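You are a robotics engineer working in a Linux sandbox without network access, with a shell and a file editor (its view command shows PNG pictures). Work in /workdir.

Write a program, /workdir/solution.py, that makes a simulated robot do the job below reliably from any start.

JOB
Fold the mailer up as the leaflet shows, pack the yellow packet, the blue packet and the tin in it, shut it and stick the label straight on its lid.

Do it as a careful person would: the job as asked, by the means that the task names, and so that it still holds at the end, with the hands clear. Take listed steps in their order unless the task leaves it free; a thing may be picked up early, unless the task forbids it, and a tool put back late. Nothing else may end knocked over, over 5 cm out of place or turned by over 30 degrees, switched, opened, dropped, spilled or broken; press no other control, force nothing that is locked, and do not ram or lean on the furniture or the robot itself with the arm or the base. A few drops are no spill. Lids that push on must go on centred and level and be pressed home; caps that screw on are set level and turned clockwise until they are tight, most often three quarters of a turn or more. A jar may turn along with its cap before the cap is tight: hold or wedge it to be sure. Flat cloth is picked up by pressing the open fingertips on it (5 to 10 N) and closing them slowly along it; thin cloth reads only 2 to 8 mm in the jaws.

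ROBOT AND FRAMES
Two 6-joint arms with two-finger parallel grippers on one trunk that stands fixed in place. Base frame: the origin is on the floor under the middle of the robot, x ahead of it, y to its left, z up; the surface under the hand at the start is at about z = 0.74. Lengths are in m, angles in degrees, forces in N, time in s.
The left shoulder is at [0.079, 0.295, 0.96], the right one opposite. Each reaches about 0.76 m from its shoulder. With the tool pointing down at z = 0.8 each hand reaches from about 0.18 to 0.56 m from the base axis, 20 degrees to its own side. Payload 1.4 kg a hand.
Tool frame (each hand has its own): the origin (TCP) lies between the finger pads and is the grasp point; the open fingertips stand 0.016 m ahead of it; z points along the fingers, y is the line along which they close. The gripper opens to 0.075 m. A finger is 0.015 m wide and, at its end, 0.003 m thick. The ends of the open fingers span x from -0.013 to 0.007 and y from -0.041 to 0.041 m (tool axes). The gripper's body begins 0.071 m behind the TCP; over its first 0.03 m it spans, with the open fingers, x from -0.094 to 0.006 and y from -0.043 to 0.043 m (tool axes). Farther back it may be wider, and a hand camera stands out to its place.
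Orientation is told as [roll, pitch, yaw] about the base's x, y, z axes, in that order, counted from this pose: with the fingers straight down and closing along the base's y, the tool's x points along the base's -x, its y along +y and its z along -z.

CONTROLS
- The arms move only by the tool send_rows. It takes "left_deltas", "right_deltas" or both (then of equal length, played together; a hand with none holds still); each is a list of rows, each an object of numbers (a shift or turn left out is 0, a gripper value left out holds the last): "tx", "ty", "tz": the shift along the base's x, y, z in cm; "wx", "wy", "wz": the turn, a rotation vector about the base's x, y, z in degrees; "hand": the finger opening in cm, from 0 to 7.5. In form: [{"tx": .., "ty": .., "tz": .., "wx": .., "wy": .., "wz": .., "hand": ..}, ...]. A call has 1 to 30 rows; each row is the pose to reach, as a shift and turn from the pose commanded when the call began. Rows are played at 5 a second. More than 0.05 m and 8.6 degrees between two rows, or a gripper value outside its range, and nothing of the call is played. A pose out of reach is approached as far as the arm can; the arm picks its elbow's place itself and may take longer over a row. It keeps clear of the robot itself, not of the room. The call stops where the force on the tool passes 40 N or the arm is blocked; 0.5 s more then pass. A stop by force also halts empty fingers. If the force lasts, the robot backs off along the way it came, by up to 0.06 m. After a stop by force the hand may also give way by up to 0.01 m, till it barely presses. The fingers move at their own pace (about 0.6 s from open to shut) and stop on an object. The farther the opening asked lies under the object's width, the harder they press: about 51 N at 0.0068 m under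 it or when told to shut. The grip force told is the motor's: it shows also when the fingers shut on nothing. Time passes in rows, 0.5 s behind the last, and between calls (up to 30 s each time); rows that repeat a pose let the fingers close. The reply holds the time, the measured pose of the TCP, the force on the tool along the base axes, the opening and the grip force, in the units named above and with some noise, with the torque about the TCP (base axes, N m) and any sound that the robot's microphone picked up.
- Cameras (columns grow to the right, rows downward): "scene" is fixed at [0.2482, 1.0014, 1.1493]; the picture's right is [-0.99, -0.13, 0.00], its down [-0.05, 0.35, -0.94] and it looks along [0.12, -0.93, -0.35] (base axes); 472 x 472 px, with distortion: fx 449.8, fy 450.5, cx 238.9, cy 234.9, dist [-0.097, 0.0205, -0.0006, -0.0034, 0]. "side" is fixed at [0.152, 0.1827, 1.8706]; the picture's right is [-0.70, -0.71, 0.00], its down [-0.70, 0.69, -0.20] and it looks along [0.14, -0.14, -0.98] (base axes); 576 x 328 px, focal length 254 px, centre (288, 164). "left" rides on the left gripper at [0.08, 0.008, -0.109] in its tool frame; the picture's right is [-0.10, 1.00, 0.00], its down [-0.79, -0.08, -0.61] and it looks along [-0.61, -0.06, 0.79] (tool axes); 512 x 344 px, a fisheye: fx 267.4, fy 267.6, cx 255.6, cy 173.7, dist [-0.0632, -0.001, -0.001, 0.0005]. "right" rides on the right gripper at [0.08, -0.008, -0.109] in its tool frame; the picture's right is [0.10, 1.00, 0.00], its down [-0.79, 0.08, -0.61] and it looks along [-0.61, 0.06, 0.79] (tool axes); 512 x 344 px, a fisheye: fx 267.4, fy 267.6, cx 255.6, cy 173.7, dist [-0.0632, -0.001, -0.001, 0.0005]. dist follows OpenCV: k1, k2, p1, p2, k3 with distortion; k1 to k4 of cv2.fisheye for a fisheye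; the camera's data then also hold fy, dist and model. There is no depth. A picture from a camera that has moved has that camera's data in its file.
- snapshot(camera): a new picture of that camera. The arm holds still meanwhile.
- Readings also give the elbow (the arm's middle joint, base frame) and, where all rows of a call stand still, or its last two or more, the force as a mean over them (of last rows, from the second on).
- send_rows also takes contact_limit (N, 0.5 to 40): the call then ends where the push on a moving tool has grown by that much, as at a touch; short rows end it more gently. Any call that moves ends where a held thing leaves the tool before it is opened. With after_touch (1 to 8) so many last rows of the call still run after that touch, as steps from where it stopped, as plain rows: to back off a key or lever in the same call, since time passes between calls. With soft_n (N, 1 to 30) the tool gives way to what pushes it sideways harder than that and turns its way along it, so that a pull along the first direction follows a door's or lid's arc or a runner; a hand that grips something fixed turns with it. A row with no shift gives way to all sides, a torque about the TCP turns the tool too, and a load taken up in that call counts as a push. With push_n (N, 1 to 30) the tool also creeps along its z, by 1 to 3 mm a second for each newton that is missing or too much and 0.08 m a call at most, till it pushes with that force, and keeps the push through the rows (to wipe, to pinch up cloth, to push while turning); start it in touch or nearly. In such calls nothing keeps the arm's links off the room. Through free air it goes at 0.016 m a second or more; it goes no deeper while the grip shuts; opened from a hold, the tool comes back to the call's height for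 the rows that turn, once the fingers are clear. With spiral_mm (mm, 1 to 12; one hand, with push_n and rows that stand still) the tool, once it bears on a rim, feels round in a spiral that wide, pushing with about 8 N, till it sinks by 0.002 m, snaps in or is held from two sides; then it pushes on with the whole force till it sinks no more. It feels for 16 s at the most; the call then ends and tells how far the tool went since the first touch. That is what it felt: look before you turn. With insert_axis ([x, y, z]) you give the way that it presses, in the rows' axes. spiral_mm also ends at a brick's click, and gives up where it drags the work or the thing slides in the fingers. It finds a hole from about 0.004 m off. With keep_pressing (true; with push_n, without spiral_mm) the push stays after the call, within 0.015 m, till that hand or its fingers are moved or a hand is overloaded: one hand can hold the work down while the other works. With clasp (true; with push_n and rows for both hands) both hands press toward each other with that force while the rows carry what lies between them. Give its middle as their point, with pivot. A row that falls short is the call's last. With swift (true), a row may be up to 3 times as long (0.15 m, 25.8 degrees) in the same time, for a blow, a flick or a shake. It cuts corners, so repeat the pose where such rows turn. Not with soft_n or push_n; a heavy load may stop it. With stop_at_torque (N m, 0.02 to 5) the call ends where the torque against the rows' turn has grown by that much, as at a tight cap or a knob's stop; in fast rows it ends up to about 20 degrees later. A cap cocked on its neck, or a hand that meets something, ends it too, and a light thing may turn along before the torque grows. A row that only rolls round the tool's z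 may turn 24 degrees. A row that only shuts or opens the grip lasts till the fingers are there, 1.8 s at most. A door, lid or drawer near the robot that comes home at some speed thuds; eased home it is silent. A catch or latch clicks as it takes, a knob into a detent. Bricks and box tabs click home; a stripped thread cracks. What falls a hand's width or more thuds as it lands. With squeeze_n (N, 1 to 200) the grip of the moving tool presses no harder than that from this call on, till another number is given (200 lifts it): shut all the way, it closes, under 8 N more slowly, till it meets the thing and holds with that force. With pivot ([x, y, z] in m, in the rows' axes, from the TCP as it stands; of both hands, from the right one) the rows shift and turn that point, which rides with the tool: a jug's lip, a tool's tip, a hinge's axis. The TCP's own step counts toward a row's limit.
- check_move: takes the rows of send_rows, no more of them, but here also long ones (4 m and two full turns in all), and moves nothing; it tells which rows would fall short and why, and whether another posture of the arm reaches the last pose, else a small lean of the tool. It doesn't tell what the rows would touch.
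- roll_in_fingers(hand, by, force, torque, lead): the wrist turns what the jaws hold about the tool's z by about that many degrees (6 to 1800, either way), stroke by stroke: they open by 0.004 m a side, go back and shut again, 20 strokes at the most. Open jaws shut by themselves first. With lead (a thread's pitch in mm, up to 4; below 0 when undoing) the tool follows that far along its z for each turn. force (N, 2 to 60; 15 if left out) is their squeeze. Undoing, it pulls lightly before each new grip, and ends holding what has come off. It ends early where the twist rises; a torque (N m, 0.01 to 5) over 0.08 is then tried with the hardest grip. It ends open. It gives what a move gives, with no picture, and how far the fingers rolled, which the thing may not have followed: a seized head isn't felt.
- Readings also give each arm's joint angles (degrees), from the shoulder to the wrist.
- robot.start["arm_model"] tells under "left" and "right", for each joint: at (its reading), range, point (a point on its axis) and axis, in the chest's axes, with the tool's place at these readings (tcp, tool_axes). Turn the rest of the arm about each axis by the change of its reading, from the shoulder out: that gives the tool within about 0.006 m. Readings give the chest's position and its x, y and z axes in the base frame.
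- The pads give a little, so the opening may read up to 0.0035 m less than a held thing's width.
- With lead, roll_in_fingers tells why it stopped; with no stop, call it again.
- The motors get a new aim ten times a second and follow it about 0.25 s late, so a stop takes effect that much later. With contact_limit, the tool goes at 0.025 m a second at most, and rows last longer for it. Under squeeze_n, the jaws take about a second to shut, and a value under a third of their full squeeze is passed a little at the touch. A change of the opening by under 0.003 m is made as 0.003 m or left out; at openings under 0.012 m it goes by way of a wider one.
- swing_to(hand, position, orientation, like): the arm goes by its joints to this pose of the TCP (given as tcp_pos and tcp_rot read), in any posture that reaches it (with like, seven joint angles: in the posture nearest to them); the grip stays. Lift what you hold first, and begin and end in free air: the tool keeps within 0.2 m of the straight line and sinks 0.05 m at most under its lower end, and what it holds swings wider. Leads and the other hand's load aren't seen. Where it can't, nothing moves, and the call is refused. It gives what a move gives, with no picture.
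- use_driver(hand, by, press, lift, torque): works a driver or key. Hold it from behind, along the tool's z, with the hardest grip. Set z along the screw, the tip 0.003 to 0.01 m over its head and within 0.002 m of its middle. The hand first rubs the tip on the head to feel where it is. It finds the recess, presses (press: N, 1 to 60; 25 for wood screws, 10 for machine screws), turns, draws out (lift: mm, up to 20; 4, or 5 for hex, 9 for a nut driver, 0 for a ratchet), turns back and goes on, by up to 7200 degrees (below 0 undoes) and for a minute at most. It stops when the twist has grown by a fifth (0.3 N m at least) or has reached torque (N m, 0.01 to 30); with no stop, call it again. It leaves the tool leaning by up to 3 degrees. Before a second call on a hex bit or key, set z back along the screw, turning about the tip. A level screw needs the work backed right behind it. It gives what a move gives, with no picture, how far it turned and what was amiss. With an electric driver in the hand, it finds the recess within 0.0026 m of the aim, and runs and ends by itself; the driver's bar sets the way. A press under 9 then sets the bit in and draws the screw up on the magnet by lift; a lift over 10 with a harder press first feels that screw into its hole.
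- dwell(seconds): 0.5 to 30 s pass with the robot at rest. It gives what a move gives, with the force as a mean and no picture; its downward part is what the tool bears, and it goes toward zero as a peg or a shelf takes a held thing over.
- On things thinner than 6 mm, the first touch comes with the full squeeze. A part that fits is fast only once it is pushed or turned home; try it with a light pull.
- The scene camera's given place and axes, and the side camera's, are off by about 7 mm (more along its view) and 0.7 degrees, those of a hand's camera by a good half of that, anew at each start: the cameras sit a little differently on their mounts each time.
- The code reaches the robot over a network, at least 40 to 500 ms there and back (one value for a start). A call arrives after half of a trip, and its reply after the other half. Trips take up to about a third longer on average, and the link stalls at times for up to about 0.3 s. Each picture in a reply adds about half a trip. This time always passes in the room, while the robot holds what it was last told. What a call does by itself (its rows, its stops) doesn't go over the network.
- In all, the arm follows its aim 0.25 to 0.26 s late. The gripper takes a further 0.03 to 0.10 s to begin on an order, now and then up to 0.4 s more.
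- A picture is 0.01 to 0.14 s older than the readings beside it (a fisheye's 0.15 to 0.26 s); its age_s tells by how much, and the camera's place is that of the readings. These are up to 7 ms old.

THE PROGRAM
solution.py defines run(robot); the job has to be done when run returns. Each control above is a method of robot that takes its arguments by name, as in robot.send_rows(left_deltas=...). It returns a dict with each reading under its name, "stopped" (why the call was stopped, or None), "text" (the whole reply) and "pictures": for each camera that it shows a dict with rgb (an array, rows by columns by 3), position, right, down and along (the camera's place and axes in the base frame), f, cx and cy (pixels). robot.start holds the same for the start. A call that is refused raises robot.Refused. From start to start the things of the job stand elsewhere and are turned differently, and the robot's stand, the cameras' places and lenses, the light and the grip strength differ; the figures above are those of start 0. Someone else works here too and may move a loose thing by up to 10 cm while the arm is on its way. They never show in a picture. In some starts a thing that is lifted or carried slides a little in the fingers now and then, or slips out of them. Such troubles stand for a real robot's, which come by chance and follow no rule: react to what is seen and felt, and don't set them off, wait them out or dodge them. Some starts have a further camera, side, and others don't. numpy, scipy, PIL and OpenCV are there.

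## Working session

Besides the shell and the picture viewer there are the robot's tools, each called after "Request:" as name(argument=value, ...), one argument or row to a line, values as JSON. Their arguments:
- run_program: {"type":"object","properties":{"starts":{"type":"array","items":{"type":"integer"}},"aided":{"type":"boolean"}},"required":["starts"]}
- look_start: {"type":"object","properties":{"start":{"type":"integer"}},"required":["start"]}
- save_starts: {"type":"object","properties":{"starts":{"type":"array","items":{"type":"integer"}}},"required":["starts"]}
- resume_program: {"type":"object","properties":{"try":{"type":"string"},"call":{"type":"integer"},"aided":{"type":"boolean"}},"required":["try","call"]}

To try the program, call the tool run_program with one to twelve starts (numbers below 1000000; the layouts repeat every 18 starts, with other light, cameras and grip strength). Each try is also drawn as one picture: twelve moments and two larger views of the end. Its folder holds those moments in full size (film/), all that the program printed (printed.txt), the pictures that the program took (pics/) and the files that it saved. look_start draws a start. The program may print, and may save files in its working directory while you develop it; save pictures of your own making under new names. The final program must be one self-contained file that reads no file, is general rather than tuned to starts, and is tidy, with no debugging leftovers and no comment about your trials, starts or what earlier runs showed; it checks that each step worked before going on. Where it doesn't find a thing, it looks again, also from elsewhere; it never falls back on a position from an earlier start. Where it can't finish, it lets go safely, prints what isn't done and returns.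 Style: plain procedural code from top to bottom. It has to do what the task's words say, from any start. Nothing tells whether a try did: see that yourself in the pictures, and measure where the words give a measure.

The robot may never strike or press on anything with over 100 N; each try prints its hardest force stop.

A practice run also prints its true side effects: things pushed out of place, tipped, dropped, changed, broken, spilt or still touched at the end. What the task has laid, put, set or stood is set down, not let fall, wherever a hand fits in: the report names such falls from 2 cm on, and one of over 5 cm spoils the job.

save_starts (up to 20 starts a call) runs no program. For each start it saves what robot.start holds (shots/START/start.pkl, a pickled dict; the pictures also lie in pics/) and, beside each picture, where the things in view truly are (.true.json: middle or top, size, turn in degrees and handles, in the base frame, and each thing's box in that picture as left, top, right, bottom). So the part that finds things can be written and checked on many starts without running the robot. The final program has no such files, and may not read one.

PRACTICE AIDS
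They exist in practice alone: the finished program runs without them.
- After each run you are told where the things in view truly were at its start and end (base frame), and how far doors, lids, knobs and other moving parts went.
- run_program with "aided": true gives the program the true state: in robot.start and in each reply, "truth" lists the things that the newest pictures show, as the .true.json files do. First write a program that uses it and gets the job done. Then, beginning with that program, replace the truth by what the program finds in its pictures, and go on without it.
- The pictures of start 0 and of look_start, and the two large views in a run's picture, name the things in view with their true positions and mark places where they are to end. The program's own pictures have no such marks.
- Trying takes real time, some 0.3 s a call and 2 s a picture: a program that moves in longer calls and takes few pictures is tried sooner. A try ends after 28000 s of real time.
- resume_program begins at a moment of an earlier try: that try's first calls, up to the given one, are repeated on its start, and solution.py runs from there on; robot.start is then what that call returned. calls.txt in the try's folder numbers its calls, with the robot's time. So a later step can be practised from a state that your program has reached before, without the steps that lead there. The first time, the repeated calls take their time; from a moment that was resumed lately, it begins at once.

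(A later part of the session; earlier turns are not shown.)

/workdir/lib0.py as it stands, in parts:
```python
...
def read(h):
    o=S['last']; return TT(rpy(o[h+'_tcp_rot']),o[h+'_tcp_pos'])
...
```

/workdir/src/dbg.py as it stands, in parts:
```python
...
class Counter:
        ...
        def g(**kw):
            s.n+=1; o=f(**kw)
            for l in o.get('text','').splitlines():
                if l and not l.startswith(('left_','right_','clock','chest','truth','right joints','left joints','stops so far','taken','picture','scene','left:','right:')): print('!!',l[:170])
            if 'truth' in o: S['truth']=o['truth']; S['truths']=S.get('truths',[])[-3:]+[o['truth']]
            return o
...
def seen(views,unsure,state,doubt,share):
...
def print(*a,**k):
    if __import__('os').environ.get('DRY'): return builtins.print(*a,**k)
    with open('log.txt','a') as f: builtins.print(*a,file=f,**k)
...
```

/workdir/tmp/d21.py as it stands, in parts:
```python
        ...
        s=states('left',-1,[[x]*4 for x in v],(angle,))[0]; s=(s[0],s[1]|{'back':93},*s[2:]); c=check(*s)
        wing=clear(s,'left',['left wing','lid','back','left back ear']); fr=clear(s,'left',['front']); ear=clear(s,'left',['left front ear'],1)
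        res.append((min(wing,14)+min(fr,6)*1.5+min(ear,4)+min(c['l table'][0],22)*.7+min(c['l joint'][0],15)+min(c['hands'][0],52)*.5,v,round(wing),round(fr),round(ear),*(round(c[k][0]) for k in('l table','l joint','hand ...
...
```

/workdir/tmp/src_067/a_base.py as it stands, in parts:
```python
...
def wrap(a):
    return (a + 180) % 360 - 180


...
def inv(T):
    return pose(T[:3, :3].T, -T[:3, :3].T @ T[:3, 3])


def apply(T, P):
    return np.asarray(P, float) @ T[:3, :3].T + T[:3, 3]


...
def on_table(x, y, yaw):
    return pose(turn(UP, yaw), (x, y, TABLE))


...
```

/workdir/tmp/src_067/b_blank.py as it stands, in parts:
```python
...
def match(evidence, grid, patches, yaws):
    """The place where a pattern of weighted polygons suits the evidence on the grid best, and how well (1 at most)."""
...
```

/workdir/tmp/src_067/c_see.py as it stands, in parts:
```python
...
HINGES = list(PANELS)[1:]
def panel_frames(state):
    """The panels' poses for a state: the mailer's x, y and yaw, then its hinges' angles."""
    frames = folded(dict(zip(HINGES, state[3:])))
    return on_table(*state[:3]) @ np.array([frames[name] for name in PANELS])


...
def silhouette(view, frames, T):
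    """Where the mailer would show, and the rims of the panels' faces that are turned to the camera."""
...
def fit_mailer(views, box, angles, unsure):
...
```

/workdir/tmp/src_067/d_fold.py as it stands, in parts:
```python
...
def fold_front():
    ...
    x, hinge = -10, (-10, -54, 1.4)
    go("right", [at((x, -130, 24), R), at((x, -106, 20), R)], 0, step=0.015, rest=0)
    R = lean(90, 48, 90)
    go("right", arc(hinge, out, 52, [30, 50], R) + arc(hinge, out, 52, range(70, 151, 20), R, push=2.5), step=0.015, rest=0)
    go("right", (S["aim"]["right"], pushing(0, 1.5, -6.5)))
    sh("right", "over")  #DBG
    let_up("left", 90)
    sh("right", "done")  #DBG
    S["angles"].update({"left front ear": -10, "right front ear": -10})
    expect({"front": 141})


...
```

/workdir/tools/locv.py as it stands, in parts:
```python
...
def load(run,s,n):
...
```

```bash
cd /workdir; for s in 122 124 127 128 129 130 131; do echo == $s; W=125 N=70 tools/lg 067 $s 'CK packed' 'CK shut' '^(wing l|winged l|shut 40|shut 65|shut 68|shut 74|shut 82|pressed|shut l)' | sed -E 's/ (rwt|lwt|riw|liw|row|low|lbe|rbe|lfe|rfe|fw|bw)=(8[7-9]|9[0-2])//g'; done; cat > tmp/g1.py <<'E'
import sys,pickle; sys.path.insert(0,'/workdir/tools')
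from design import *
for s in (122,124,126,127,128,129,130,131):
  for ck in ('packed','flaps'):
    st=pickle.load(open(f'/workdir/runs/067_start{s}/ck_{ck}.pkl','rb')); tr={}
    L=[x for t in st['truths'] for x in t]
    m=[x for x in L if x['name']=='mailer']
    if not m: continue
    m=m[-1]; B=on_table(*m['centre'][:2],m['yaw']); seen=set()
    out=[]
    for x in L:
        if x['name'] in('packet','tin'):
            p=tuple(np.round(apply(inv(B),x['centre'])*1000).astype(int).tolist())
            if p[2]//8 not in seen: seen.add(p[2]//8); out.append((x['name'],p,int(wrap(2*(x['yaw']-m['yaw']))/2)))
    print(s,ck,out)
E
python3 tmp/g1.py
```

```text
== 122
wing l t1004 -38,52,134 e -2,1,-2 F -1,-1,1 w0.0 llw=161 lid=-12 tf=74 |429 9
winged l t1008 -154,11,127 e -1,2,1 F 0,2,-1 w0.0 llw=89 rlw=92 |429 91
shut 40 l t1028 -13,-14,124 e -3,0,-2 F 1,2,2 w43.8 tf=121 lid=37 llw=89 rlw=92 |425 
shut 65 l t1032 -14,-27,98 e -4,4,4 F -1,-1,4 w44.0 tf=121 lid=58 llw=89 rlw=92 |425
shut 68 l t1036 -10,-25,106 e -0,12,5 F -1,-1,2 w43.7 tf=109 lid=59 llw=89 rlw=91 |4
shut 74 l t1039 -8,-27,102 e 2,21,9 F 1,3,3 w62.0 tf=108 lid=56 llw=89 rlw=91 |428 9
shut 82 l t1041 -8,-38,87 e 2,13,4 F 0,1,3 w62.0 tf=102 lid=74 llw=89 rlw=91 |425 90
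pressed l t1045 -11,-44,70 e -1,8,-2 F 0,-0,8 w61.9 lid=92 tf=88 llw=89 |422 9
shut l t1049 -11,-50,131 e -1,2,-0 F 0,0,-1 w61.7 lid=92 tf=88 rlw=91 llw=89 |422 92
== 124
wing l t828 -39,53,135 e -2,2,-1 F -1,-1,1 w0.0 llw=153 lid=-12 tf=72 |402 11
winged l t832 -155,11,125 e -1,2,-1 F -0,-1,0 w0.0 llw=84 rlw=93 |402 1
shut 40 l t847 -12,-13,123 e -2,1,-3 F 0,2,2 w44.1 tf=120 lid=37 llw=88 rlw=93 |396 
shut 65 l t851 -11,-26,97 e -1,4,3 F -1,-1,4 w44.2 tf=120 lid=58 llw=89 rlw=93 |397 
shut 68 l t854 -10,-24,105 e 0,13,4 F -0,-2,2 w44.0 tf=109 lid=58 llw=89 rlw=93 |399
shut 74 l t856 -8,-26,100 e 2,22,8 F -0,2,4 w62.4 tf=108 lid=55 llw=89 rlw=93 |399 1
shut 82 l t858 -8,-34,88 e 2,17,5 F -0,1,3 w62.4 tf=104 lid=71 llw=89 rlw=93 |398 11
pressed l t862 -12,-44,69 e -2,8,-3 F -1,1,7 w62.6 lid=92 tf=88 llw=89 |392 11
shut l t865 -11,-50,131 e -1,2,-1 F -0,0,-1 w62.4 lid=92 tf=88 llw=89 rlw=92 |392 11
== 127
wing l t891 -37,52,134 e -1,2,-2 F -1,-1,1 w0.0 llw=162 lid=-11 tf=72 |
winged l t896 -152,7,125 e 1,-3,-1 F 1,-3,0 w0.0 llw=89 rlw=92 |
shut 40 l t913 -11,-15,124 e -1,-1,-2 F 0,1,2 w43.2 tf=122 lid=35 llw=89 rlw=92 riw=9
shut 65 l t916 -11,-27,97 e -1,4,3 F -0,-1,4 w43.5 tf=122 lid=57 llw=89 rlw=92
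shut 68 l t920 -9,-27,106 e 1,10,5 F -1,-1,2 w43.2 tf=109 lid=58 llw=89 rlw=92
shut 74 l t922 -6,-28,101 e 4,21,8 F 0,2,3 w62.6 tf=108 lid=54 llw=89 rlw=92 |
shut 82 l t924 -7,-36,87 e 3,15,4 F 0,1,2 w62.6 tf=104 lid=72 llw=89 rlw=92 |3
pressed l t928 -11,-45,69 e -1,7,-3 F 1,2,6 w62.8 lid=92 tf=88 llw=89 rlw=92 |
shut l t932 -10,-51,131 e 0,1,-0 F 0,0,-1 w62.6 lid=92 tf=88 rlw=92 llw=89 |3
== 128
wing l t880 -39,53,135 e -2,2,-1 F -1,-1,1 w0.0 llw=154 lid=-13 tf=71 |409 93
winged l t884 -155,9,126 e -1,-0,-0 F 0,1,-1 w0.0 llw=84 rlw=92 |409 93
shut 40 l t899 -12,-14,125 e -2,-1,-1 F 1,2,2 w43.9 tf=121 lid=36 llw=88 rlw=92 |402
shut 65 l t902 -11,-27,97 e -1,4,3 F -0,-1,4 w44.2 tf=121 lid=58 llw=89 rlw=92 |405 
shut 68 l t906 -10,-24,106 e 0,12,5 F -1,-2,2 w43.9 tf=109 lid=58 llw=89 rlw=92 |407
shut 74 l t908 -7,-26,102 e 3,22,9 F 0,2,3 w62.7 tf=108 lid=54 llw=89 rlw=92 |407 93
shut 82 l t909 -8,-38,86 e 2,13,3 F -1,-0,3 w62.4 tf=102 lid=74 llw=89 rlw=92 |404 9
pressed l t913 -11,-45,69 e -1,7,-2 F 1,1,6 w62.7 lid=92 tf=88 llw=89 |400 95 
shut l t916 -12,-50,131 e -2,1,-1 F -0,-0,-1 w62.4 lid=92 tf=88 llw=89 rlw=92 |400 9
== 129
wing l t912 -38,52,135 e -2,1,-1 F -1,-1,1 w0.0 llw=164 lid=-12 tf=73 |434 68
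winged l t916 -154,9,127 e -1,-0,1 F 1,-2,0 w0.0 llw=90 rlw=91 |434 68 
shut 40 l t932 -11,-14,126 e -1,0,-0 F 1,1,3 w43.8 tf=126 lid=35 llw=90 rlw=91 |430 7
shut 65 l t936 -11,-26,99 e -1,5,5 F -1,-1,4 w44.0 tf=128 lid=58 llw=90 rlw=91 |430 
shut 68 l t939 -11,-24,108 e -1,13,8 F -2,-3,4 w44.0 tf=120 lid=55 llw=90 rlw=91 |431
shut 74 l t942 -6,-27,102 e 4,21,9 F 0,2,3 w62.2 tf=109 lid=56 llw=90 rlw=91 |431 70 
shut 82 l t943 -7,-34,89 e 3,17,6 F -1,0,4 w62.2 lid=72 tf=103 llw=90 rlw=91 |431 70 
pressed l t947 -7,-40,72 e 3,12,1 F 0,1,7 w62.2 lid=92 tf=88 llw=90 |431 70 74
shut l t951 -10,-51,131 e -0,0,-1 F -0,-0,-1 w62.0 lid=91 tf=88 llw=90 rlw=91 |430 7
== 130
wing l t820 -38,52,136 e -1,2,0 F -1,-1,0 w0.0 llw=150 lid=-13 tf=73 |426 94 
winged l t824 -155,8,126 e -1,-1,-0 F 1,-2,-0 w0.0 llw=82 rlw=94 |426 9
shut 40 l t839 -8,-4,133 e 2,10,7 F 1,3,3 w43.9 tf=131 lid=21 llw=83 rlw=94 |415 93 
shut 65 l t842 -8,-22,105 e 2,9,11 F -0,-0,5 w43.9 tf=132 lid=47 llw=88 rlw=94 |415 9
shut 68 l t845 -8,-21,112 e 2,16,11 F -2,-2,3 w44.2 tf=123 lid=46 llw=88 rlw=94 |415 
shut 74 l t848 -6,-28,104 e 4,20,12 F 0,1,4 w62.4 tf=109 lid=48 llw=88 rlw=94 |415 93
shut 82 l t849 -5,-36,93 e 5,15,9 F -0,-0,5 w62.2 tf=107 lid=64 llw=89 rlw=94 |414 91
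pressed l t853 -8,-45,70 e 2,7,-2 F 0,0,7 w62.2 lid=92 tf=88 llw=89 |411 92 74
shut l t856 -11,-51,132 e -1,1,0 F -0,-0,-1 w61.9 lid=92 tf=88 rlw=94 llw=89 |411 92
== 131
wing l t767 -38,53,135 e -2,3,-1 F -1,-1,0 w0.0 llw=154 lid=-12 riw=98 rwt=82 tf=74 |416 97
winged l t771 -153,10,127 e 0,1,1 F 1,-2,0 w0.0 riw=98 rwt=82 llw=84 rlw=93 |416 97 7
shut 40 l t786 -11,-11,126 e -1,3,-0 F 0,1,2 w44.2 tf=127 lid=32 llw=88 rlw=93 rwt=82 |408 9
shut 65 l t789 -11,-24,99 e -1,6,5 F -0,-1,4 w44.2 tf=128 lid=55 llw=89 rlw=93 rwt=82 |408 
shut 68 l t792 -9,-23,109 e 1,13,8 F -2,-3,5 w44.2 tf=115 lid=54 llw=89 rwt=82 rlw=93 |411 
shut 74 l t795 -7,-25,103 e 3,23,10 F 0,2,4 w62.1 tf=108 lid=53 llw=89 rlw=93 rwt=82 |411 96
shut 82 l t796 -7,-35,87 e 3,16,4 F -1,0,3 w62.1 lid=74 tf=103 llw=89 rwt=82 rlw=93 |411 96
pressed l t800 -9,-40,71 e 1,12,-1 F 1,2,7 w62.1 lid=92 tf=88 llw=89 rwt=82 |409 97 7
shut l t803 -10,-51,131 e 0,1,-0 F -0,-0,-1 w61.9 lid=91 rwt=82 tf=88 riw=98 rlw=93 llw=89 |409 97
122 packed [('packet', (-11, -2, 27), 1), ('packet', (-7, -2, 11), 1), ('tin', (-10, -2, 43), 2)]
122 flaps [('packet', (-10, -5, 27), 1), ('packet', (-7, -5, 11), 1), ('tin', (-9, -5, 43), 1)]
124 packed [('packet', (-8, -4, 11), 1), ('packet', (-10, -4, 43), 1), ('tin', (-12, -6, 27), 1)]
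124 flaps [('packet', (-7, -9, 11), 1), ('packet', (-9, -12, 43), 3), ('tin', (-10, -15, 27), 2)]
126 packed [('packet', (-9, -6, 43), 1), ('packet', (-11, -5, 27), 0), ('tin', (-6, -2, 11), 0)]
126 flaps [('packet', (-7, -12, 43), 2), ('packet', (-9, -13, 27), 1), ('tin', (-6, -7, 11), 1)]
127 packed [('packet', (-6, -4, 43), 0), ('packet', (-3, -4, 11), 0), ('tin', (-3, -1, 27), 1)]
127 flaps [('packet', (-4, -10, 43), 1), ('packet', (-2, -7, 11), -1), ('tin', (-2, -7, 27), 2)]
128 packed [('packet', (-10, -2, 27), 1), ('packet', (-14, -3, 43), 1), ('tin', (-7, -2, 11), 1)]
128 flaps [('packet', (-9, -9, 27), 1), ('packet', (-12, -11, 43), 1), ('tin', (-6, -7, 11), 1)]
129 packed [('packet', (-3, 1, 11), 0), ('packet', (-6, 2, 27), 1), ('tin', (-6, 1, 43), 1)]
129 flaps [('packet', (-3, -3, 11), 2), ('packet', (-6, -2, 27), 1), ('tin', (-6, -6, 43), 2)]
130 packed [('packet', (-5, -1, 43), 1), ('packet', (-6, -1, 27), 1), ('tin', (-5, 1, 11), 1)]
130 flaps [('packet', (-1, -12, 43), 5), ('packet', (-1, -12, 27), 5), ('tin', (-1, -9, 11), 4)]
131 packed [('packet', (-10, 0, 27), 0), ('packet', (-9, -2, 43), 0), ('tin', (-11, 4, 11), 0)]
131 flaps [('packet', (-9, -5, 27), 1), ('packet', (-7, -7, 43), 1), ('tin', (-8, -2, 11), 2)]
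```

```bash
cd /workdir; python3 tools/locv.py 067 126:39; python3 - <<'E'
import pickle,numpy as np
st=pickle.load(open('/workdir/runs/067_start126/ck_shut.pkl','rb'))
for t in st['truths'][-3:]:
    print([(x['name'].replace('mailer ',''),x.get('now'),x['centre'] if x['name'] in('packet','tin','mailer') else '') for x in t])
E
cat tools/locv.py
```

```text
[('mailer', None, [0.405, 0.097, 0.741]), ('packet', None, [0.394, 0.102, 0.783]), ('inside', None, ''), ('packet', None, [0.394, 0.104, 0.767]), ('tin', None, [0.398, 0.101, 0.751]), ('label', None, ''), ('right wall top', 89.1, ''), ('right lid wing', 93.6, ''), ('right outer wall', 89.6, ''), ('left wall top', 89.7, ''), ('right inner wall', 90.4, ''), ('left lid wing', 89.0, ''), ('lid', 76.1, ''), ('right back ear', 89.5, ''), ('tuck flap', 101.4, ''), ('left front ear', 89.5, '')]
[('mailer', None, [0.405, 0.097, 0.741]), ('packet', None, [0.394, 0.102, 0.783]), ('inside', None, ''), ('packet', None, [0.394, 0.104, 0.767]), ('tin', None, [0.398, 0.101, 0.751]), ('label', None, ''), ('right wall top', 89.1, ''), ('right lid wing', 93.6, ''), ('right outer wall', 89.6, ''), ('left wall top', 89.7, ''), ('right inner wall', 90.4, ''), ('left lid wing', 89.0, ''), ('lid', 76.1, ''), ('right back ear', 89.5, ''), ('tuck flap', 101.4, ''), ('left front ear', 89.5, '')]
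[('mailer', None, [0.405, 0.097, 0.741]), ('packet', None, [0.394, 0.102, 0.783]), ('inside', None, ''), ('packet', None, [0.394, 0.104, 0.767]), ('tin', None, [0.398, 0.101, 0.751]), ('label', None, ''), ('right wall top', 89.1, ''), ('right lid wing', 93.6, ''), ('right outer wall', 89.6, ''), ('left wall top', 89.7, ''), ('right inner wall', 90.4, ''), ('left lid wing', 89.0, ''), ('lid', 76.1, ''), ('right back ear', 89.5, ''), ('tuck flap', 101.4, ''), ('left front ear', 89.5, '')]
"""locv.py run start:n ... : overlay of truth (green) and the fit (blue)"""
import sys,pickle,glob; sys.path.insert(0,'/workdir/tools')
from design import *
TN={'front':'front wall','back':'back wall','tuck':'tuck flap','lid':'lid'}|{f'{h} {a}':f'{h} {b}' for h in HANDS for a,b in (('front ear','front ear'),('back ear','back ear'),('wing','lid wing'),('outer','outer wall'),('top','wall top'),('inner','inner wall'))}
def load(run,s,n):
    d=f'/workdir/runs/{run}_start{s}'; L=pickle.load(open(d+'/loc%02d.pkl'%n,'rb')); S['white']=L['white']; views=[]
    for v in L['views']:
        colour = cv2.GaussianBlur(v["rgb"].astype(np.float32), (0, 0), 0.7) / S["white"][v['name']].astype(np.float32)
        v["light"] = colour.mean(2); v["tint"] = colour / (v["light"][..., None] + 6); red, green, blue = v["tint"].transpose(2, 0, 1)
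        v["pink"] = red - green - 2.5 * np.maximum(green - blue - 0.08, 0); level = np.percentile(v["light"], 70); pink = np.clip((v["pink"] - 0.17) * 12, -1, 1)
        v["evidence"] = pink * np.where(pink > 0, v["light"] > 0.2 * level, (v["light"] > 0.55 * level) & (v['hidden'] == 0)); views.append(v)
    m=L['truth'].get('mailer') or L['truth'].get('mailer inside'); L['true']=None
    if m: L['true']=np.r_[flat(L['tcorr']@on_table(*m['centre'][:2],m['yaw'])),[L['truth'].get('mailer '+TN[n],{}).get('now',L['angles'].get(n,0)) for n in HINGES]]
    return L,views
def overlay(v,states):
    im=v['rgb'][:,:,::-1].copy()
    for st,c in zip(states,((0,255,0),(255,80,0))):
        m,_=silhouette(v,panel_frames(st),v['pose']); cv2.drawContours(im,cv2.findContours(m,cv2.RETR_LIST,cv2.CHAIN_APPROX_NONE)[0],-1,c)
    if v['name']=='scene':
        u,w=project(v,[*states[0][:2],.8]).astype(int); im=cv2.resize(im[max(w-86,0):max(w-86,0)+172,max(u-128,0):max(u-128,0)+256],(512,344))
    return im
if __name__=='__main__':
    rows=[]
    for a in sys.argv[2:]:
        L,views=load(sys.argv[1],*map(int,a.split(':'))); rows.append(np.hstack([overlay(v,(L['true'],L['state'])) for v in views]))
    cv2.imwrite('/workdir/tmp/a.png',np.vstack(rows))
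```

View /workdir/tmp/a.png

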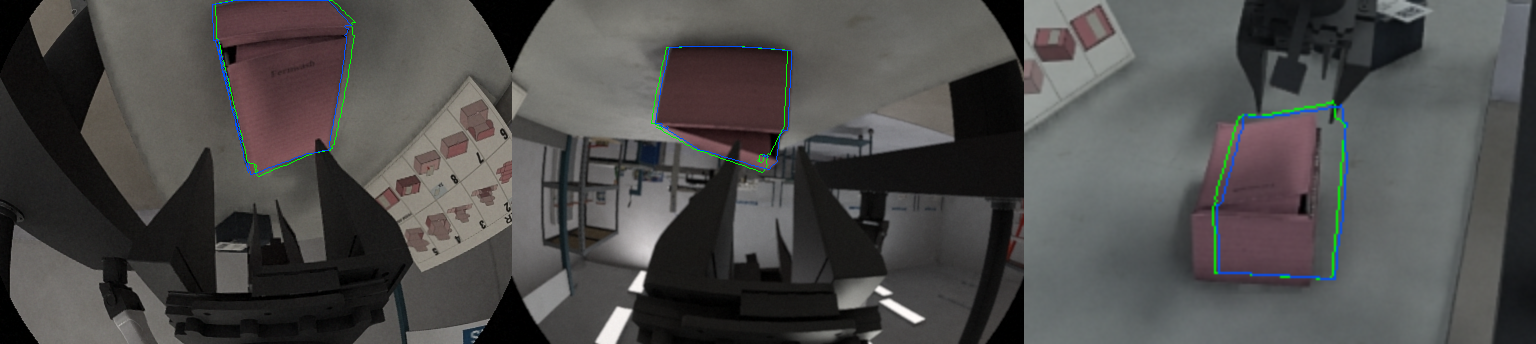

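```bash
cd /workdir; python3 - <<'E'
import re,collections,numpy as np
rows=collections.OrderedDict()
for s in range(122,132):
    L=open(f'/workdir/runs/067_start{s}/log.txt').read().splitlines(); ck='start'; i=0; prev=''
    for l in L:
        if l.startswith('CK'): ck=l.split()[1]; i=0
        elif l.startswith('LOC'):
            m=re.match(r'LOC \d+ t\d+ share (\S+) doubt (\S+) moved (\S+) ?(err (\S+) t\S+)?(.*)',l)
            if ck in('start','cal','clear'): continue
            rows.setdefault((ck,prev),[]).append((float(m[1]),float(m[2]),np.abs([float(x) for x in m[3].split(',')]),m[6])); i+=1
        elif not l.startswith((' ','!!','see','#DBG')): prev=l.split()[0]
for k,v in rows.items():
    sh=[x[0] for x in v]; d=[x[1] for x in v]; mv=np.array([x[2] for x in v])
    errs=collections.defaultdict(list)
    for x in v:
        for n,a,b,c in re.findall(r'([a-z ]+) (-?\d+)\((\d+)\)/(-?\d+|nan)',x[3]):
            errs[n.strip()].append((float(a),float(c)))
    print(k,len(v),'sh %.2f/%.2f'%(min(sh),np.median(sh)),'d %.1f'%max(d),'mv',mv.max(0),' '.join('%s %.0f..%.0f e%.0f'%(n,np.nanmin(np.array(e)[:,0]),np.nanmax(np.array(e)[:,0]),np.nanmax(np.r_[0,abs(np.diff(e).ravel())])) for n,e in errs.items()))
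E
```

```text
Traceback (most recent call last):
  File "<stdin>", line 11, in <module>
IndexError: list index out of range
```

```bash
cd /workdir; cat > tools/locs.py <<'E'
import re,collections,numpy as np,sys,glob,warnings
warnings.simplefilter('ignore')
rows=collections.OrderedDict()
for f in sorted(glob.glob(f'/workdir/runs/{sys.argv[1]}_start*/log.txt')):
    L=open(f).read().splitlines(); ck='start'; i=0; prev=''
    for l in L:
        if l.startswith('CK'): ck=l.split()[1]; i=0
        elif l.startswith('LOC'):
            m=re.match(r'LOC \d+ t\d+ share (\S+) doubt (\S+) moved (\S+) ?(err (\S+) t\S+)?(.*)',l)
            if ck in('start','cal','clear'): continue
            rows.setdefault((ck,prev),[]).append((float(m[1]),float(m[2]),np.abs([float(x) for x in m[3].split(',')]),m[6])); i+=1
        elif l and not l.startswith((' ','!!','see','#DBG')): prev=l.split()[0]
for k,v in rows.items():
    sh=[x[0] for x in v]; d=[x[1] for x in v]; mv=np.array([x[2] for x in v])
    errs=collections.defaultdict(list)
    for x in v:
        for n,a,b,c in re.findall(r'([a-z ]+) (-?\d+)\((\d+)\)/(-?\d+|nan)',x[3]):
            errs[n.strip()].append((float(a),float(c)))
    print(*k,len(v),'sh %.2f/%.2f'%(min(sh),np.median(sh)),'d %.1f'%max(d),'mv',*mv.max(0).astype(int),' '.join('%s %.0f..%.0f e%.0f'%(n,np.nanmin(np.array(e)[:,0]),np.nanmax(np.array(e)[:,0]),np.nanmax(np.r_[0,abs(np.diff(e).ravel())])) for n,e in errs.items()))
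E
python3 tools/locs.py 067
```

```text
turned led 9 sh 0.82/0.89 d 1.1 mv 3 5 0 
turned up 9 sh 0.71/0.78 d 1.5 mv 6 8 1 front 35..38 e6
turned done 9 sh 0.84/0.90 d 1.3 mv 3 8 2 front 140..144 e4
front done 18 sh 0.84/0.91 d 1.4 mv 5 5 1 front 82..88 e3 back 80..82 e2
front off 9 sh 0.83/0.88 d 1.4 mv 5 2 0 back 43..46 e2
back done 9 sh 0.88/0.91 d 1.6 mv 2 6 1 front 84..87 e2 back 79..81 e1
held carried 9 sh 0.79/0.86 d 1.9 mv 10 9 2 front 90..95 e5 back 73..76 e2
held ears 18 sh 0.69/0.81 d 1.2 mv 5 4 1 front 84..88 e2 back 74..78 e1
held lid 19 sh 0.75/0.82 d 1.1 mv 3 19 1 back 87..96 e0 lid -3..6 e4
rears under 12 sh 0.73/0.78 d 1.4 mv 9 3 1 right outer 18..28 e6
rears rolled 9 sh 0.64/0.75 d 1.3 mv 2 8 3 
rrolled pinched 9 sh 0.59/0.72 d 1.2 mv 8 7 2 
rrolled off 9 sh 0.64/0.76 d 1.3 mv 8 4 2 lid -1..3 e2
rside grasp 9 sh 0.78/0.88 d 1.1 mv 7 5 1 front 81..90 e9 back 89..90 e1
rside ears 18 sh 0.79/0.85 d 1.1 mv 2 3 0 front 88..93 e0 back 88..90 e0
rside lid 9 sh 0.85/0.88 d 1.1 mv 1 5 1 back 89..90 e0 lid -0..3 e2
lears under 9 sh 0.81/0.84 d 1.3 mv 4 3 1 left outer 27..31 e7
lears rolled 9 sh 0.82/0.86 d 1.1 mv 4 5 1 
lrolled pinched 9 sh 0.77/0.82 d 1.1 mv 6 3 2 
lrolled off 9 sh 0.75/0.82 d 1.3 mv 4 3 1 lid 0..4 e4
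lrolled side 9 sh 0.69/0.75 d 1.3 mv 5 4 1 lid 1..3 e3
sides lean 9 sh 0.76/0.80 d 1.1 mv 4 5 3 lid -25..-20 e1
lean packed 25 sh 0.74/0.80 d 1.5 mv 3 4 1 lid -24..-19 e0
packed lid 8 sh 0.79/0.85 d 1.2 mv 3 4 1 lid -3..-1 e2
packed tucked 8 sh 0.70/0.77 d 1.6 mv 1 6 1 tuck 71..77 e4
packed winged 16 sh 0.71/0.84 d 1.2 mv 4 4 1 right wing 83..91 e11 left wing 87..101 e17 lid -4..-0 e0
packed front 8 sh 0.74/0.79 d 1.0 mv 4 6 1 lid -0..3 e3
flaps shut 8 sh 0.78/0.94 d 1.7 mv 6 17 2 lid 76..89 e5
shut shut 8 sh 0.92/0.94 d 1.3 mv 14 42 8 
turned swung 4 sh 0.81/0.89 d 1.2 mv 2 1 0 
```

```bash
cd /workdir; grep -hE "heard|^(pinched|off |CK (rrolled|lrolled))" runs/067_start{131,127,122}/log.txt | cut -c1-120 | head -40; for s in 122 124 125 126 128 129 130; do grep -c heard runs/067_start$s/log.txt | tr '\n' ' '; grep -h heard runs/067_start$s/log.txt | tr '\n' '|' | cut -c1-150; echo; done; grep -E "^(LOC|CK)" runs/067_start127/log.txt | cut -c1-12,13-200 | awk '{printf "%s %s; ", $1=="CK"?"CK":$2, $1=="CK"?$2:$12" "$13}'
```

```text
off l t281 2,192,241 e 2,0,1 F -1,-1,-0 w40.0 fw=145 bw=45 lfe=-19 rfe=-19 |388 60 741 5 t0
CK rrolled 235
pinched t425 w8.6 90.3 68.6 111.4 X84.6 z3.1 F2,-3,5 e5,-5,-4 |421 164 -80 t0
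!! heard: click, click
off t438 w23.4 89.7 81.4 98.0 X83.5 z1.7 F0,-1,-1 e0,-1,-1 |421 164 -80 t0
CK lrolled 313
pinched t540 w8.6 90.0 69.5 110.6 X84.7 z3.0 F2,1,1 e0,-2,-2 |420 116 -88 t0
!! heard: click, click
off t552 w24.2 89.6 89.1 90.3 X83.4 z0.8 F-0,0,0 e3,1,-0 |420 116 -88 t0
off l t370 -0,193,238 e -0,1,-2 F -2,-1,-1 w40.0 fw=142 lfe=-12 bw=45 rfe=-12 |380 71 741 11 t0
CK rrolled 270
pinched t527 w8.5 90.0 68.5 111.5 X84.7 z3.1 F-0,0,2 e1,-2,-3 |406 170 -80 t0
!! heard: click, click
off t541 w24.4 89.6 89.4 90.1 X83.6 z0.8 F-1,-1,1 e-5,0,0 |406 170 -80 t0
CK lrolled 348
pinched t652 w8.5 90.0 68.7 111.4 X84.8 z3.1 F1,1,1 e0,-1,-1 |405 123 -86 t0
!! heard: click, click
off t665 w24.4 89.6 89.2 90.2 X83.4 z0.8 F0,0,-1 e1,-0,-3 |405 123 -86 t0
off l t403 -1,192,242 e -1,0,2 F -2,-1,-0 w40.0 fw=141 lfe=-9 bw=46 rfe=-9 |446 73 741 3 t0
CK rrolled 258
pinched t583 w8.3 90.1 67.3 112.7 X84.7 z3.2 F0,-1,3 e-0,-3,-3 |437 165 -80 t0
!! heard: click, click
off t600 w24.2 89.6 89.9 89.6 X83.5 z0.7 F0,-1,1 e-5,-0,2 |437 165 -80 t0
CK lrolled 336
pinched t730 w8.4 90.0 68.9 111.2 X84.8 z3.1 F1,-0,2 e-1,0,-0 |426 114 -88 t0
!! heard: click, click
off t747 w24.2 89.6 89.0 90.5 X83.6 z0.8 F1,1,-1 e3,1,-0 |427 114 -88 t0
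2 !! heard: click, click|!! heard: click, click|

2 !! heard: click, click|!! heard: click, click|

2 !! heard: click, click|!! heard: click, click|

2 !! heard: click, click|!! heard: click, click|

2 !! heard: click, click|!! heard: click, click|

2 !! heard: click, click|!! heard: click, click|

2 !! heard: click, click|!! heard: click, click|

CK cal; CK clear; 1 t0 ; 2 t0 ; 3 t0 ; 4 t0 ; CK turned; 5 t0 ; 6 t0 ; 7 t0 front; 8 t0 front; CK front; 9 t0 ; 10 t0 back; 11 t0 front; CK back; 12 t0 front; CK held; 13 t0 front; 14 t0 front; 15 t0 back; 16 t0 ; CK rears; 17 t0 right; 18 t0 ; 19 t0 ; CK rrolled; 20 t0 ; 21 t0 lid; CK rside; 22 t0 front; 23 t0 front; 24 t0 back; 25 t0 ; CK lears; 26 t1 left; 27 t0 ; CK lrolled; 28 t0 ; 29 t0 lid; 30 t0 lid; CK sides; 31 t0 lid; CK lean; 32 t0 lid; 33 t0 lid; 34 t0 lid; CK packed; 35 t0 lid; 36 t0 tuck; 37 t0 right; 38 t0 lid; 39 t0 left; CK flaps; 40 t0 lid; CK shut; 41 t0 ; CK pushed; 
```

```bash
cd /workdir; W=150 N=45 tools/lg 067 123 'CK clear' ZZZ '^(#DBG stroke|LOC|led|clasped|landed)' | sed -E 's/w1[56]\.[0-9]//' | head -48
```

```text
stroke [   0.501    0.021 -130.024] [  0.418   0.061 -28.756] {'left': ((-137.5, 86, 0), -1), 'right': ((137.5, 86, 180), 1)}
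LOC 1 t268 share 0.74 doubt 1.0 moved 2,2,0 err 1.8,1.5,0.2 t0 
landed l t274 -136,81,3 e 2,-5,-2 F -1,-0,5   |491 23 741 -130 t0
landed r t274 143,83,0 e 6,-2,-2 F 1,-1,4   |491 23 741 -130 t0
clasped l t276 -127,83,4 e 3,-2,-1 F -3,2,2   |491 22 741 -130 t0
clasped r t276 130,83,1 e 0,-2,-2 F 5,-1,3   |491 22 741 -130 t0
led l t280 -127,86,3 e 3,1,-2 F -3,2,1   |447 71 741 -129 t0
led r t280 130,92,1 e 0,7,-1 F 2,1,1   |447 71 741 -129 t0
led l t283 -128,87,2 e 2,2,-2 F -3,2,2   |401 124 741 -129 t0
led r t283 128,93,2 e -1,8,-0 F 2,1,4   |401 124 741 -129 t0
led l t286 -126,87,1 e 3,2,-3 F -2,2,1   |384 119 742 -110 t0
led r t286 130,72,3 e 1,-13,-1 F 3,-1,3   |384 119 742 -110 t0
led l t289 -129,87,0 e 0,2,-2 F -1,1,0   |381 102 741 -86 t0
led r t289 125,73,4 e -5,-12,-0 F 1,-1,4   |381 102 741 -86 t0
led l t292 -127,89,-0 e 2,4,-3 F -1,1,-0   |390 82 742 -62 t0
led r t292 126,80,5 e -3,-5,0 F 2,-2,5   |390 82 742 -62 t0
led l t296 -128,89,-1 e 2,4,-3 F -2,0,-0   |400 67 741 -38 t0
led r t296 126,80,5 e -4,-5,0 F -0,-7,6   |400 67 741 -38 t0
led l t298 -128,88,-1 e 2,3,-3 F -1,1,0   |403 64 742 -34 t0
led r t298 126,80,7 e -3,-5,1 F 4,2,5   |403 64 742 -34 t0
LOC 2 t302 share 0.93 doubt 1.0 moved -3,2,-4 err -0.7,1.1,-0.1 t0 
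stroke [  0.417   0.064 -33.077] [0.444 0.055 5.   ] {'left': ((-42, 297.5, 270), -1), 'right': ((-42, -126, 90), 1)}
LOC 3 t311 share 0.83 doubt 1.0 moved -2,1,0 err -3.0,2.0,0.1 t0 
landed l t317 -49,295,1 e -6,-2,-3 F -0,-1,3   |407 64 742 -33 t0
landed r t317 -43,-131,2 e -0,-5,0 F -0,-1,5   |407 64 742 -33 t0
clasped l t319 -49,286,1 e -6,-3,-3 F 1,4,2   |407 63 742 -33 t0
clasped r t319 -43,-120,2 e 0,-2,0 F 1,-4,4   |407 63 742 -33 t0
led l t323 -40,277,-1 e 3,-13,-3 F -2,-1,0   |423 64 742 -29 t0
led r t323 -41,-105,2 e 2,13,-0 F -1,-1,0   |423 64 742 -29 t0
led l t326 -44,280,-1 e -1,-10,-3 F 1,-0,1   |440 62 742 -24 t0
led r t326 -49,-104,2 e -6,14,-1 F -2,-1,0   |440 62 742 -24 t0
LOC 4 t331 share 0.92 doubt 1.1 moved 4,6,-29 err -2.7,0.7,-0.6 t0 
stroke [  0.448   0.061 -23.648] [0.444 0.055 5.   ] {'left': ((-42, 297.5, 270), -1), 'right': ((-42, -126, 90), 1)}
LOC 5 t336 share 0.85 doubt 1.1 moved 0,0,0 err -2.3,0.8,-0.5 t0 
landed l t342 -48,294,1 e -5,-4,-3 F -0,1,5   |440 61 742 -23 t0
landed r t342 -45,-130,2 e -2,-4,-1 F -1,-1,4   |440 61 742 -23 t0
clasped l t344 -47,288,1 e -4,-1,-3 F 1,4,2   |440 60 742 -23 t0
clasped r t344 -43,-118,2 e -0,-0,-0 F 1,-3,3   |440 60 742 -23 t0
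led l t348 -46,276,-1 e -3,-13,-3 F -1,-0,-0   |436 61 742 -23 t0
led r t348 -42,-105,2 e 1,13,-1 F -0,-1,0   |436 61 742 -23 t0
led l t351 -47,279,-1 e -4,-10,-3 F 1,-0,0   |443 60 742 -22 t0
led r t351 -47,-105,2 e -4,13,-1 F 0,0,2   |443 60 742 -22 t0
LOC 6 t355 share 0.92 doubt 1.1 moved 8,2,-27 err -1.7,0.3,-0.5 t0 
stroke [  0.451   0.057 -21.557] [0.444 0.055 5.   ] {'left': ((-42, 297.5, 270), -1), 'right': ((-42, -126, 90), 1)}
LOC 7 t361 share 0.82 doubt 1.1 moved -0,1,0 err -1.9,0.9,-0.4 t0 
```

```bash
cd /workdir; cat > tmp/e1.py <<'E'
import sys; sys.path.insert(0,'/workdir/tools')
from locv import *
import re
def cover(views,x):
    frames=panel_frames(x)
    covers=[(v["evidence"][silhouette(v, frames, v["pose"])[0] > 0].sum(), np.linalg.norm(v["pose"][:3, 3] - frames[0, :3, 3])) for v in views]
    return np.array([c*(max(far,0.15)/v['f'])**2*1e4 for v,(c,far) in zip(views,covers)])
for s in (122,124,126,127,128,131):
    log=open(f'/workdir/runs/067_start{s}/log.txt').read()
    out=[]
    for ck,off,name in (('held',2,'right front ear'),('rears',0,'right back ear'),('rside',2,'left front ear'),('lears',0,'left back ear'),('flaps',-2,'right wing'),('flaps',0,'left wing'),('flaps',-3,'tuck')):
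        n=int(re.findall(r'LOC (\d+)',log[:log.index('CK '+ck)])[-1])+off
        L,views=load('067',s,n); i=3+HINGES.index(name); x=L['state'].copy(); sc=[]
        for a in (0,45,90):
            x[i]=a; sc.append(cover(views,x))
        f=fit_mailer(views,L['box'],L['angles'],(name,)); g=fit_mailer(views,L['box'],L['angles']|{name:0},(name,))
        out.append('%s %.0f,%.0f [%.0f(%.0f) %.2f|%.0f %.2f]'%(name[0]+name.split()[-2][0]+name.split()[-1][0] if ' ' in name else name,(sc[2]-sc[0]).sum(),(sc[2]-sc[1]).sum(),f[0][i],f[1][i],f[2],g[0][i],g[2]))
    print(s,' '.join(out))
E
python3 tmp/e1.py
```

```text
122 rfe 0,-0 [92(15) 0.85|1 0.85] rbe 35,8 [94(15) 0.89|59 0.91] lfe 1,2 [92(11) 0.89|-1 0.81] lbe 46,9 [101(7) 0.85|0 0.79] rrw 37,19 [88(10) 0.85|29 0.79] llw 44,2 [93(6) 0.90|12 0.82] tuck 57,8 [76(1) 0.87|75 0.85]
124 rfe 0,2 [90(9) 0.73|-4 0.74] rbe 40,9 [95(15) 0.80|-3 0.75] lfe -1,1 [95(10) 0.80|-0 0.80] lbe 37,9 [95(13) 0.78|56 0.78] rrw 38,22 [88(13) 0.74|23 0.69] llw 27,3 [86(7) 0.80|3 0.74] tuck 89,19 [73(1) 0.73|70 0.71]
126 rfe 0,-0 [92(15) 0.73|1 0.75] rbe 38,6 [94(15) 0.77|57 0.83] lfe 1,0 [92(10) 0.85|-1 0.83] lbe 37,9 [91(14) 0.86|56 0.83] rrw 39,13 [83(5) 0.71|2 0.65] llw 29,3 [90(14) 0.76|25 0.74] tuck 56,12 [77(1) 0.70|74 0.69]
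127 rfe 8,0 [93(10) 0.75|-2 0.73] rbe 41,9 [91(11) 0.80|58 0.78] lfe -0,0 [91(10) 0.86|-1 0.88] lbe 40,9 [95(10) 0.86|-1 0.83] rrw 31,20 [90(7) 0.87|19 0.79] llw 40,4 [89(8) 0.90|21 0.88] tuck 56,9 [73(1) 0.81|73 0.82]
128 rfe 6,2 [97(10) 0.81|1 0.81] rbe 42,10 [90(9) 0.69|-9 0.65] lfe 0,0 [90(9) 0.89|-1 0.89] lbe 40,8 [93(14) 0.84|14 0.77] rrw 64,24 [91(9) 0.81|20 0.68] llw 39,4 [93(8) 0.88|22 0.83] tuck 70,12 [72(1) 0.80|70 0.77]
131 rfe 2,-1 [93(11) 0.87|-1 0.86] rbe 38,6 [93(13) 0.79|57 0.79] lfe -0,1 [94(11) 0.83|-1 0.81] lbe 36,7 [90(14) 0.85|-2 0.78] rrw 48,19 [90(6) 0.82|0 0.69] llw 39,2 [90(13) 0.86|4 0.78] tuck 68,3 [72(1) 0.74|71 0.74]
```

```bash
cd /workdir; for s in 122 124 125 126 127 128 129 130 131; do grep -E "^ear " runs/067_start$s/log.txt | awk 'NR%4==1||NR%4==0{printf "%s%s %s", NR%4==1?"  ":">", NR%4==1?$2:"", $6}END{print ""}'; done; for s in 122 124 125 126 127 128 129 130 131; do grep -E "^(up|over|leant|wing|raised|rolled|under|tilted) " runs/067_start$s/log.txt | awk '{printf "%s %s %s|", substr($1,1,3), $2,$6}END{print ""}'; done
```

```text
  r 0,-5,-1> -3,-4,-2  r 2,0,-2> -0,3,5  l 1,-2,-1> 1,-5,-2  l -1,-0,-1> 2,4,5
  r 0,-7,-3> -2,-4,-1  r 3,8,5> -1,2,5  l 1,-4,-3> 2,-2,-0  l -1,1,-2> 2,5,4
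  r 0,-5,-3> -3,-5,-1  r 0,-1,-4> -2,5,5  l 0,-3,-1> 1,-5,-1  l -1,-0,-0> 1,2,3
  r 0,-6,-3> -2,-5,-1  r 1,4,2> -2,2,5  l 0,-3,-3> 0,-3,-1  l -0,1,-0> 4,4,5
  r -0,-5,-2> -2,-4,-1  r 1,-1,-4> -1,3,4  l 0,-2,-1> 2,-4,-2  l -1,1,-3> 3,4,3
  r 1,-5,-2> -2,-5,-1  r 3,-1,-5> -1,4,5  l -0,-2,-1> 1,-5,-1  l -1,1,-1> 1,3,3
  r 2,-7,-5> -2,-5,-1  r 2,-1,-4> -2,4,5  l 0,-1,-1> 2,-6,-2  l -2,3,0> 4,5,5
  r 1,-7,-3> -1,-3,-0  r 2,-1,-4> -1,3,6  l 0,-2,0> 1,-5,-1  l 0,1,1> 2,3,4
  r 2,-8,-5> -2,-3,-1  r 3,-0,-5> -1,4,6  l 0,-3,-2> 1,-3,-1  l -1,1,-1> 3,4,3
up r -1,-6,-5|ove r -0,-9,3|up l -1,-1,-1|ove l 0,4,1|ove l 0,4,-0|til l 1,1,4|und r 3,-1,-0|rai r -3,-1,4|rol r -2,-9,-8|til r 2,-3,-1|und l 1,-0,-2|rai l 0,-1,-0|rol l 1,-9,-7|lea r -3,-5,2|win r 2,2,-0|win l -2,1,-2|ove l -1,-7,1|
up r 1,-3,-4|ove r 1,-7,3|up l -1,-1,-0|ove l -0,4,1|ove l -1,3,-0|til l 2,0,5|und r 0,-3,-3|rai r -2,1,3|rol r -3,-10,-8|til r 2,0,-0|und l 1,-1,-1|rai l 2,0,-0|rol l 2,-11,-9|lea r -1,-1,5|win r 3,1,-0|win l -2,2,-1|ove l -0,-9,0|
up r -0,-5,-6|ove r 2,-8,4|up l -1,0,-1|ove l -2,7,-2|ove l -1,6,-3|til l 3,3,6|und r 1,-1,-2|rai r -3,-0,1|rol r -3,-8,-8|til r 1,-0,-2|und l 1,-0,-1|rai l 1,-1,0|rol l 1,-10,-7|lea r -4,-4,0|
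up r 0,-2,-3|ove r -0,-7,2|up l 0,-1,-1|ove l -1,5,2|ove l -1,5,1|til l 0,1,2|und r 0,-3,-4|rai r -2,1,2|rol r -1,-9,-9|til r 0,-2,0|und l 1,-1,-0|rai l 2,1,-1|rol l 2,-10,-8|lea r -3,-4,3|win r 3,3,0|win l -2,2,-0|ove l -1,-9,1|
up r 1,-5,-6|ove r 0,-8,4|up l -1,-0,-1|ove l -1,3,1|ove l -1,2,0|til l 3,2,5|und r -0,-2,-2|rai r -1,1,2|rol r -1,-9,-9|til r 2,-1,-2|und l 2,-1,-0|rai l 3,-2,-1|rol l 2,-10,-8|lea r -3,-3,1|win r 2,2,-0|win l -1,2,-2|ove l 1,-10,0|
up r 0,-8,-6|ove r 1,-10,2|up l 0,-0,-1|ove l -1,6,-0|ove l -1,6,-1|til l 2,-0,3|und r 2,-1,-3|rai r -2,-1,3|rol r -1,-9,-8|til r 2,0,-0|und l 1,-1,-2|rai l 1,-1,1|rol l -0,-10,-8|lea r -2,-4,2|win r 2,3,1|win l -2,2,-1|ove l -1,-10,-1|
up r -0,-5,-7|ove r 1,-10,5|up l -1,1,-1|ove l 1,6,0|ove l 1,6,-0|til l 3,1,5|und r 0,-2,-3|rai r -2,-0,3|rol r 2,-8,-7|til r 1,1,-2|und l 1,0,-0|rai l 0,1,-0|rol l -0,-9,-6|lea r -4,-6,1|win r 2,2,1|win l -2,1,-1|ove l 1,-9,1|
up r 0,-7,-7|ove r 1,-10,3|up l -0,-0,-0|ove l 0,5,1|ove l 0,4,0|til l 5,-0,4|und r 3,0,-1|rai r -1,-1,0|rol r -1,-8,-8|til r 2,0,-0|und l 1,-0,-1|rai l 1,-2,-0|rol l 1,-11,-7|lea r -2,-4,2|win r 2,3,1|win l -1,2,0|ove l 1,-10,1|
up r 1,-4,-5|ove r 1,-9,4|up l 1,0,-1|ove l 0,4,2|ove l 1,4,1|til l 2,1,4|und r 2,-0,-1|rai r -2,0,2|rol r 0,-10,-9|til r 0,-2,1|und l 1,-2,-1|rai l 1,-1,-1|rol l 5,-10,-7|lea r -2,-3,5|win r 2,3,2|win l -2,3,-1|ove l -0,-6,0|
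```

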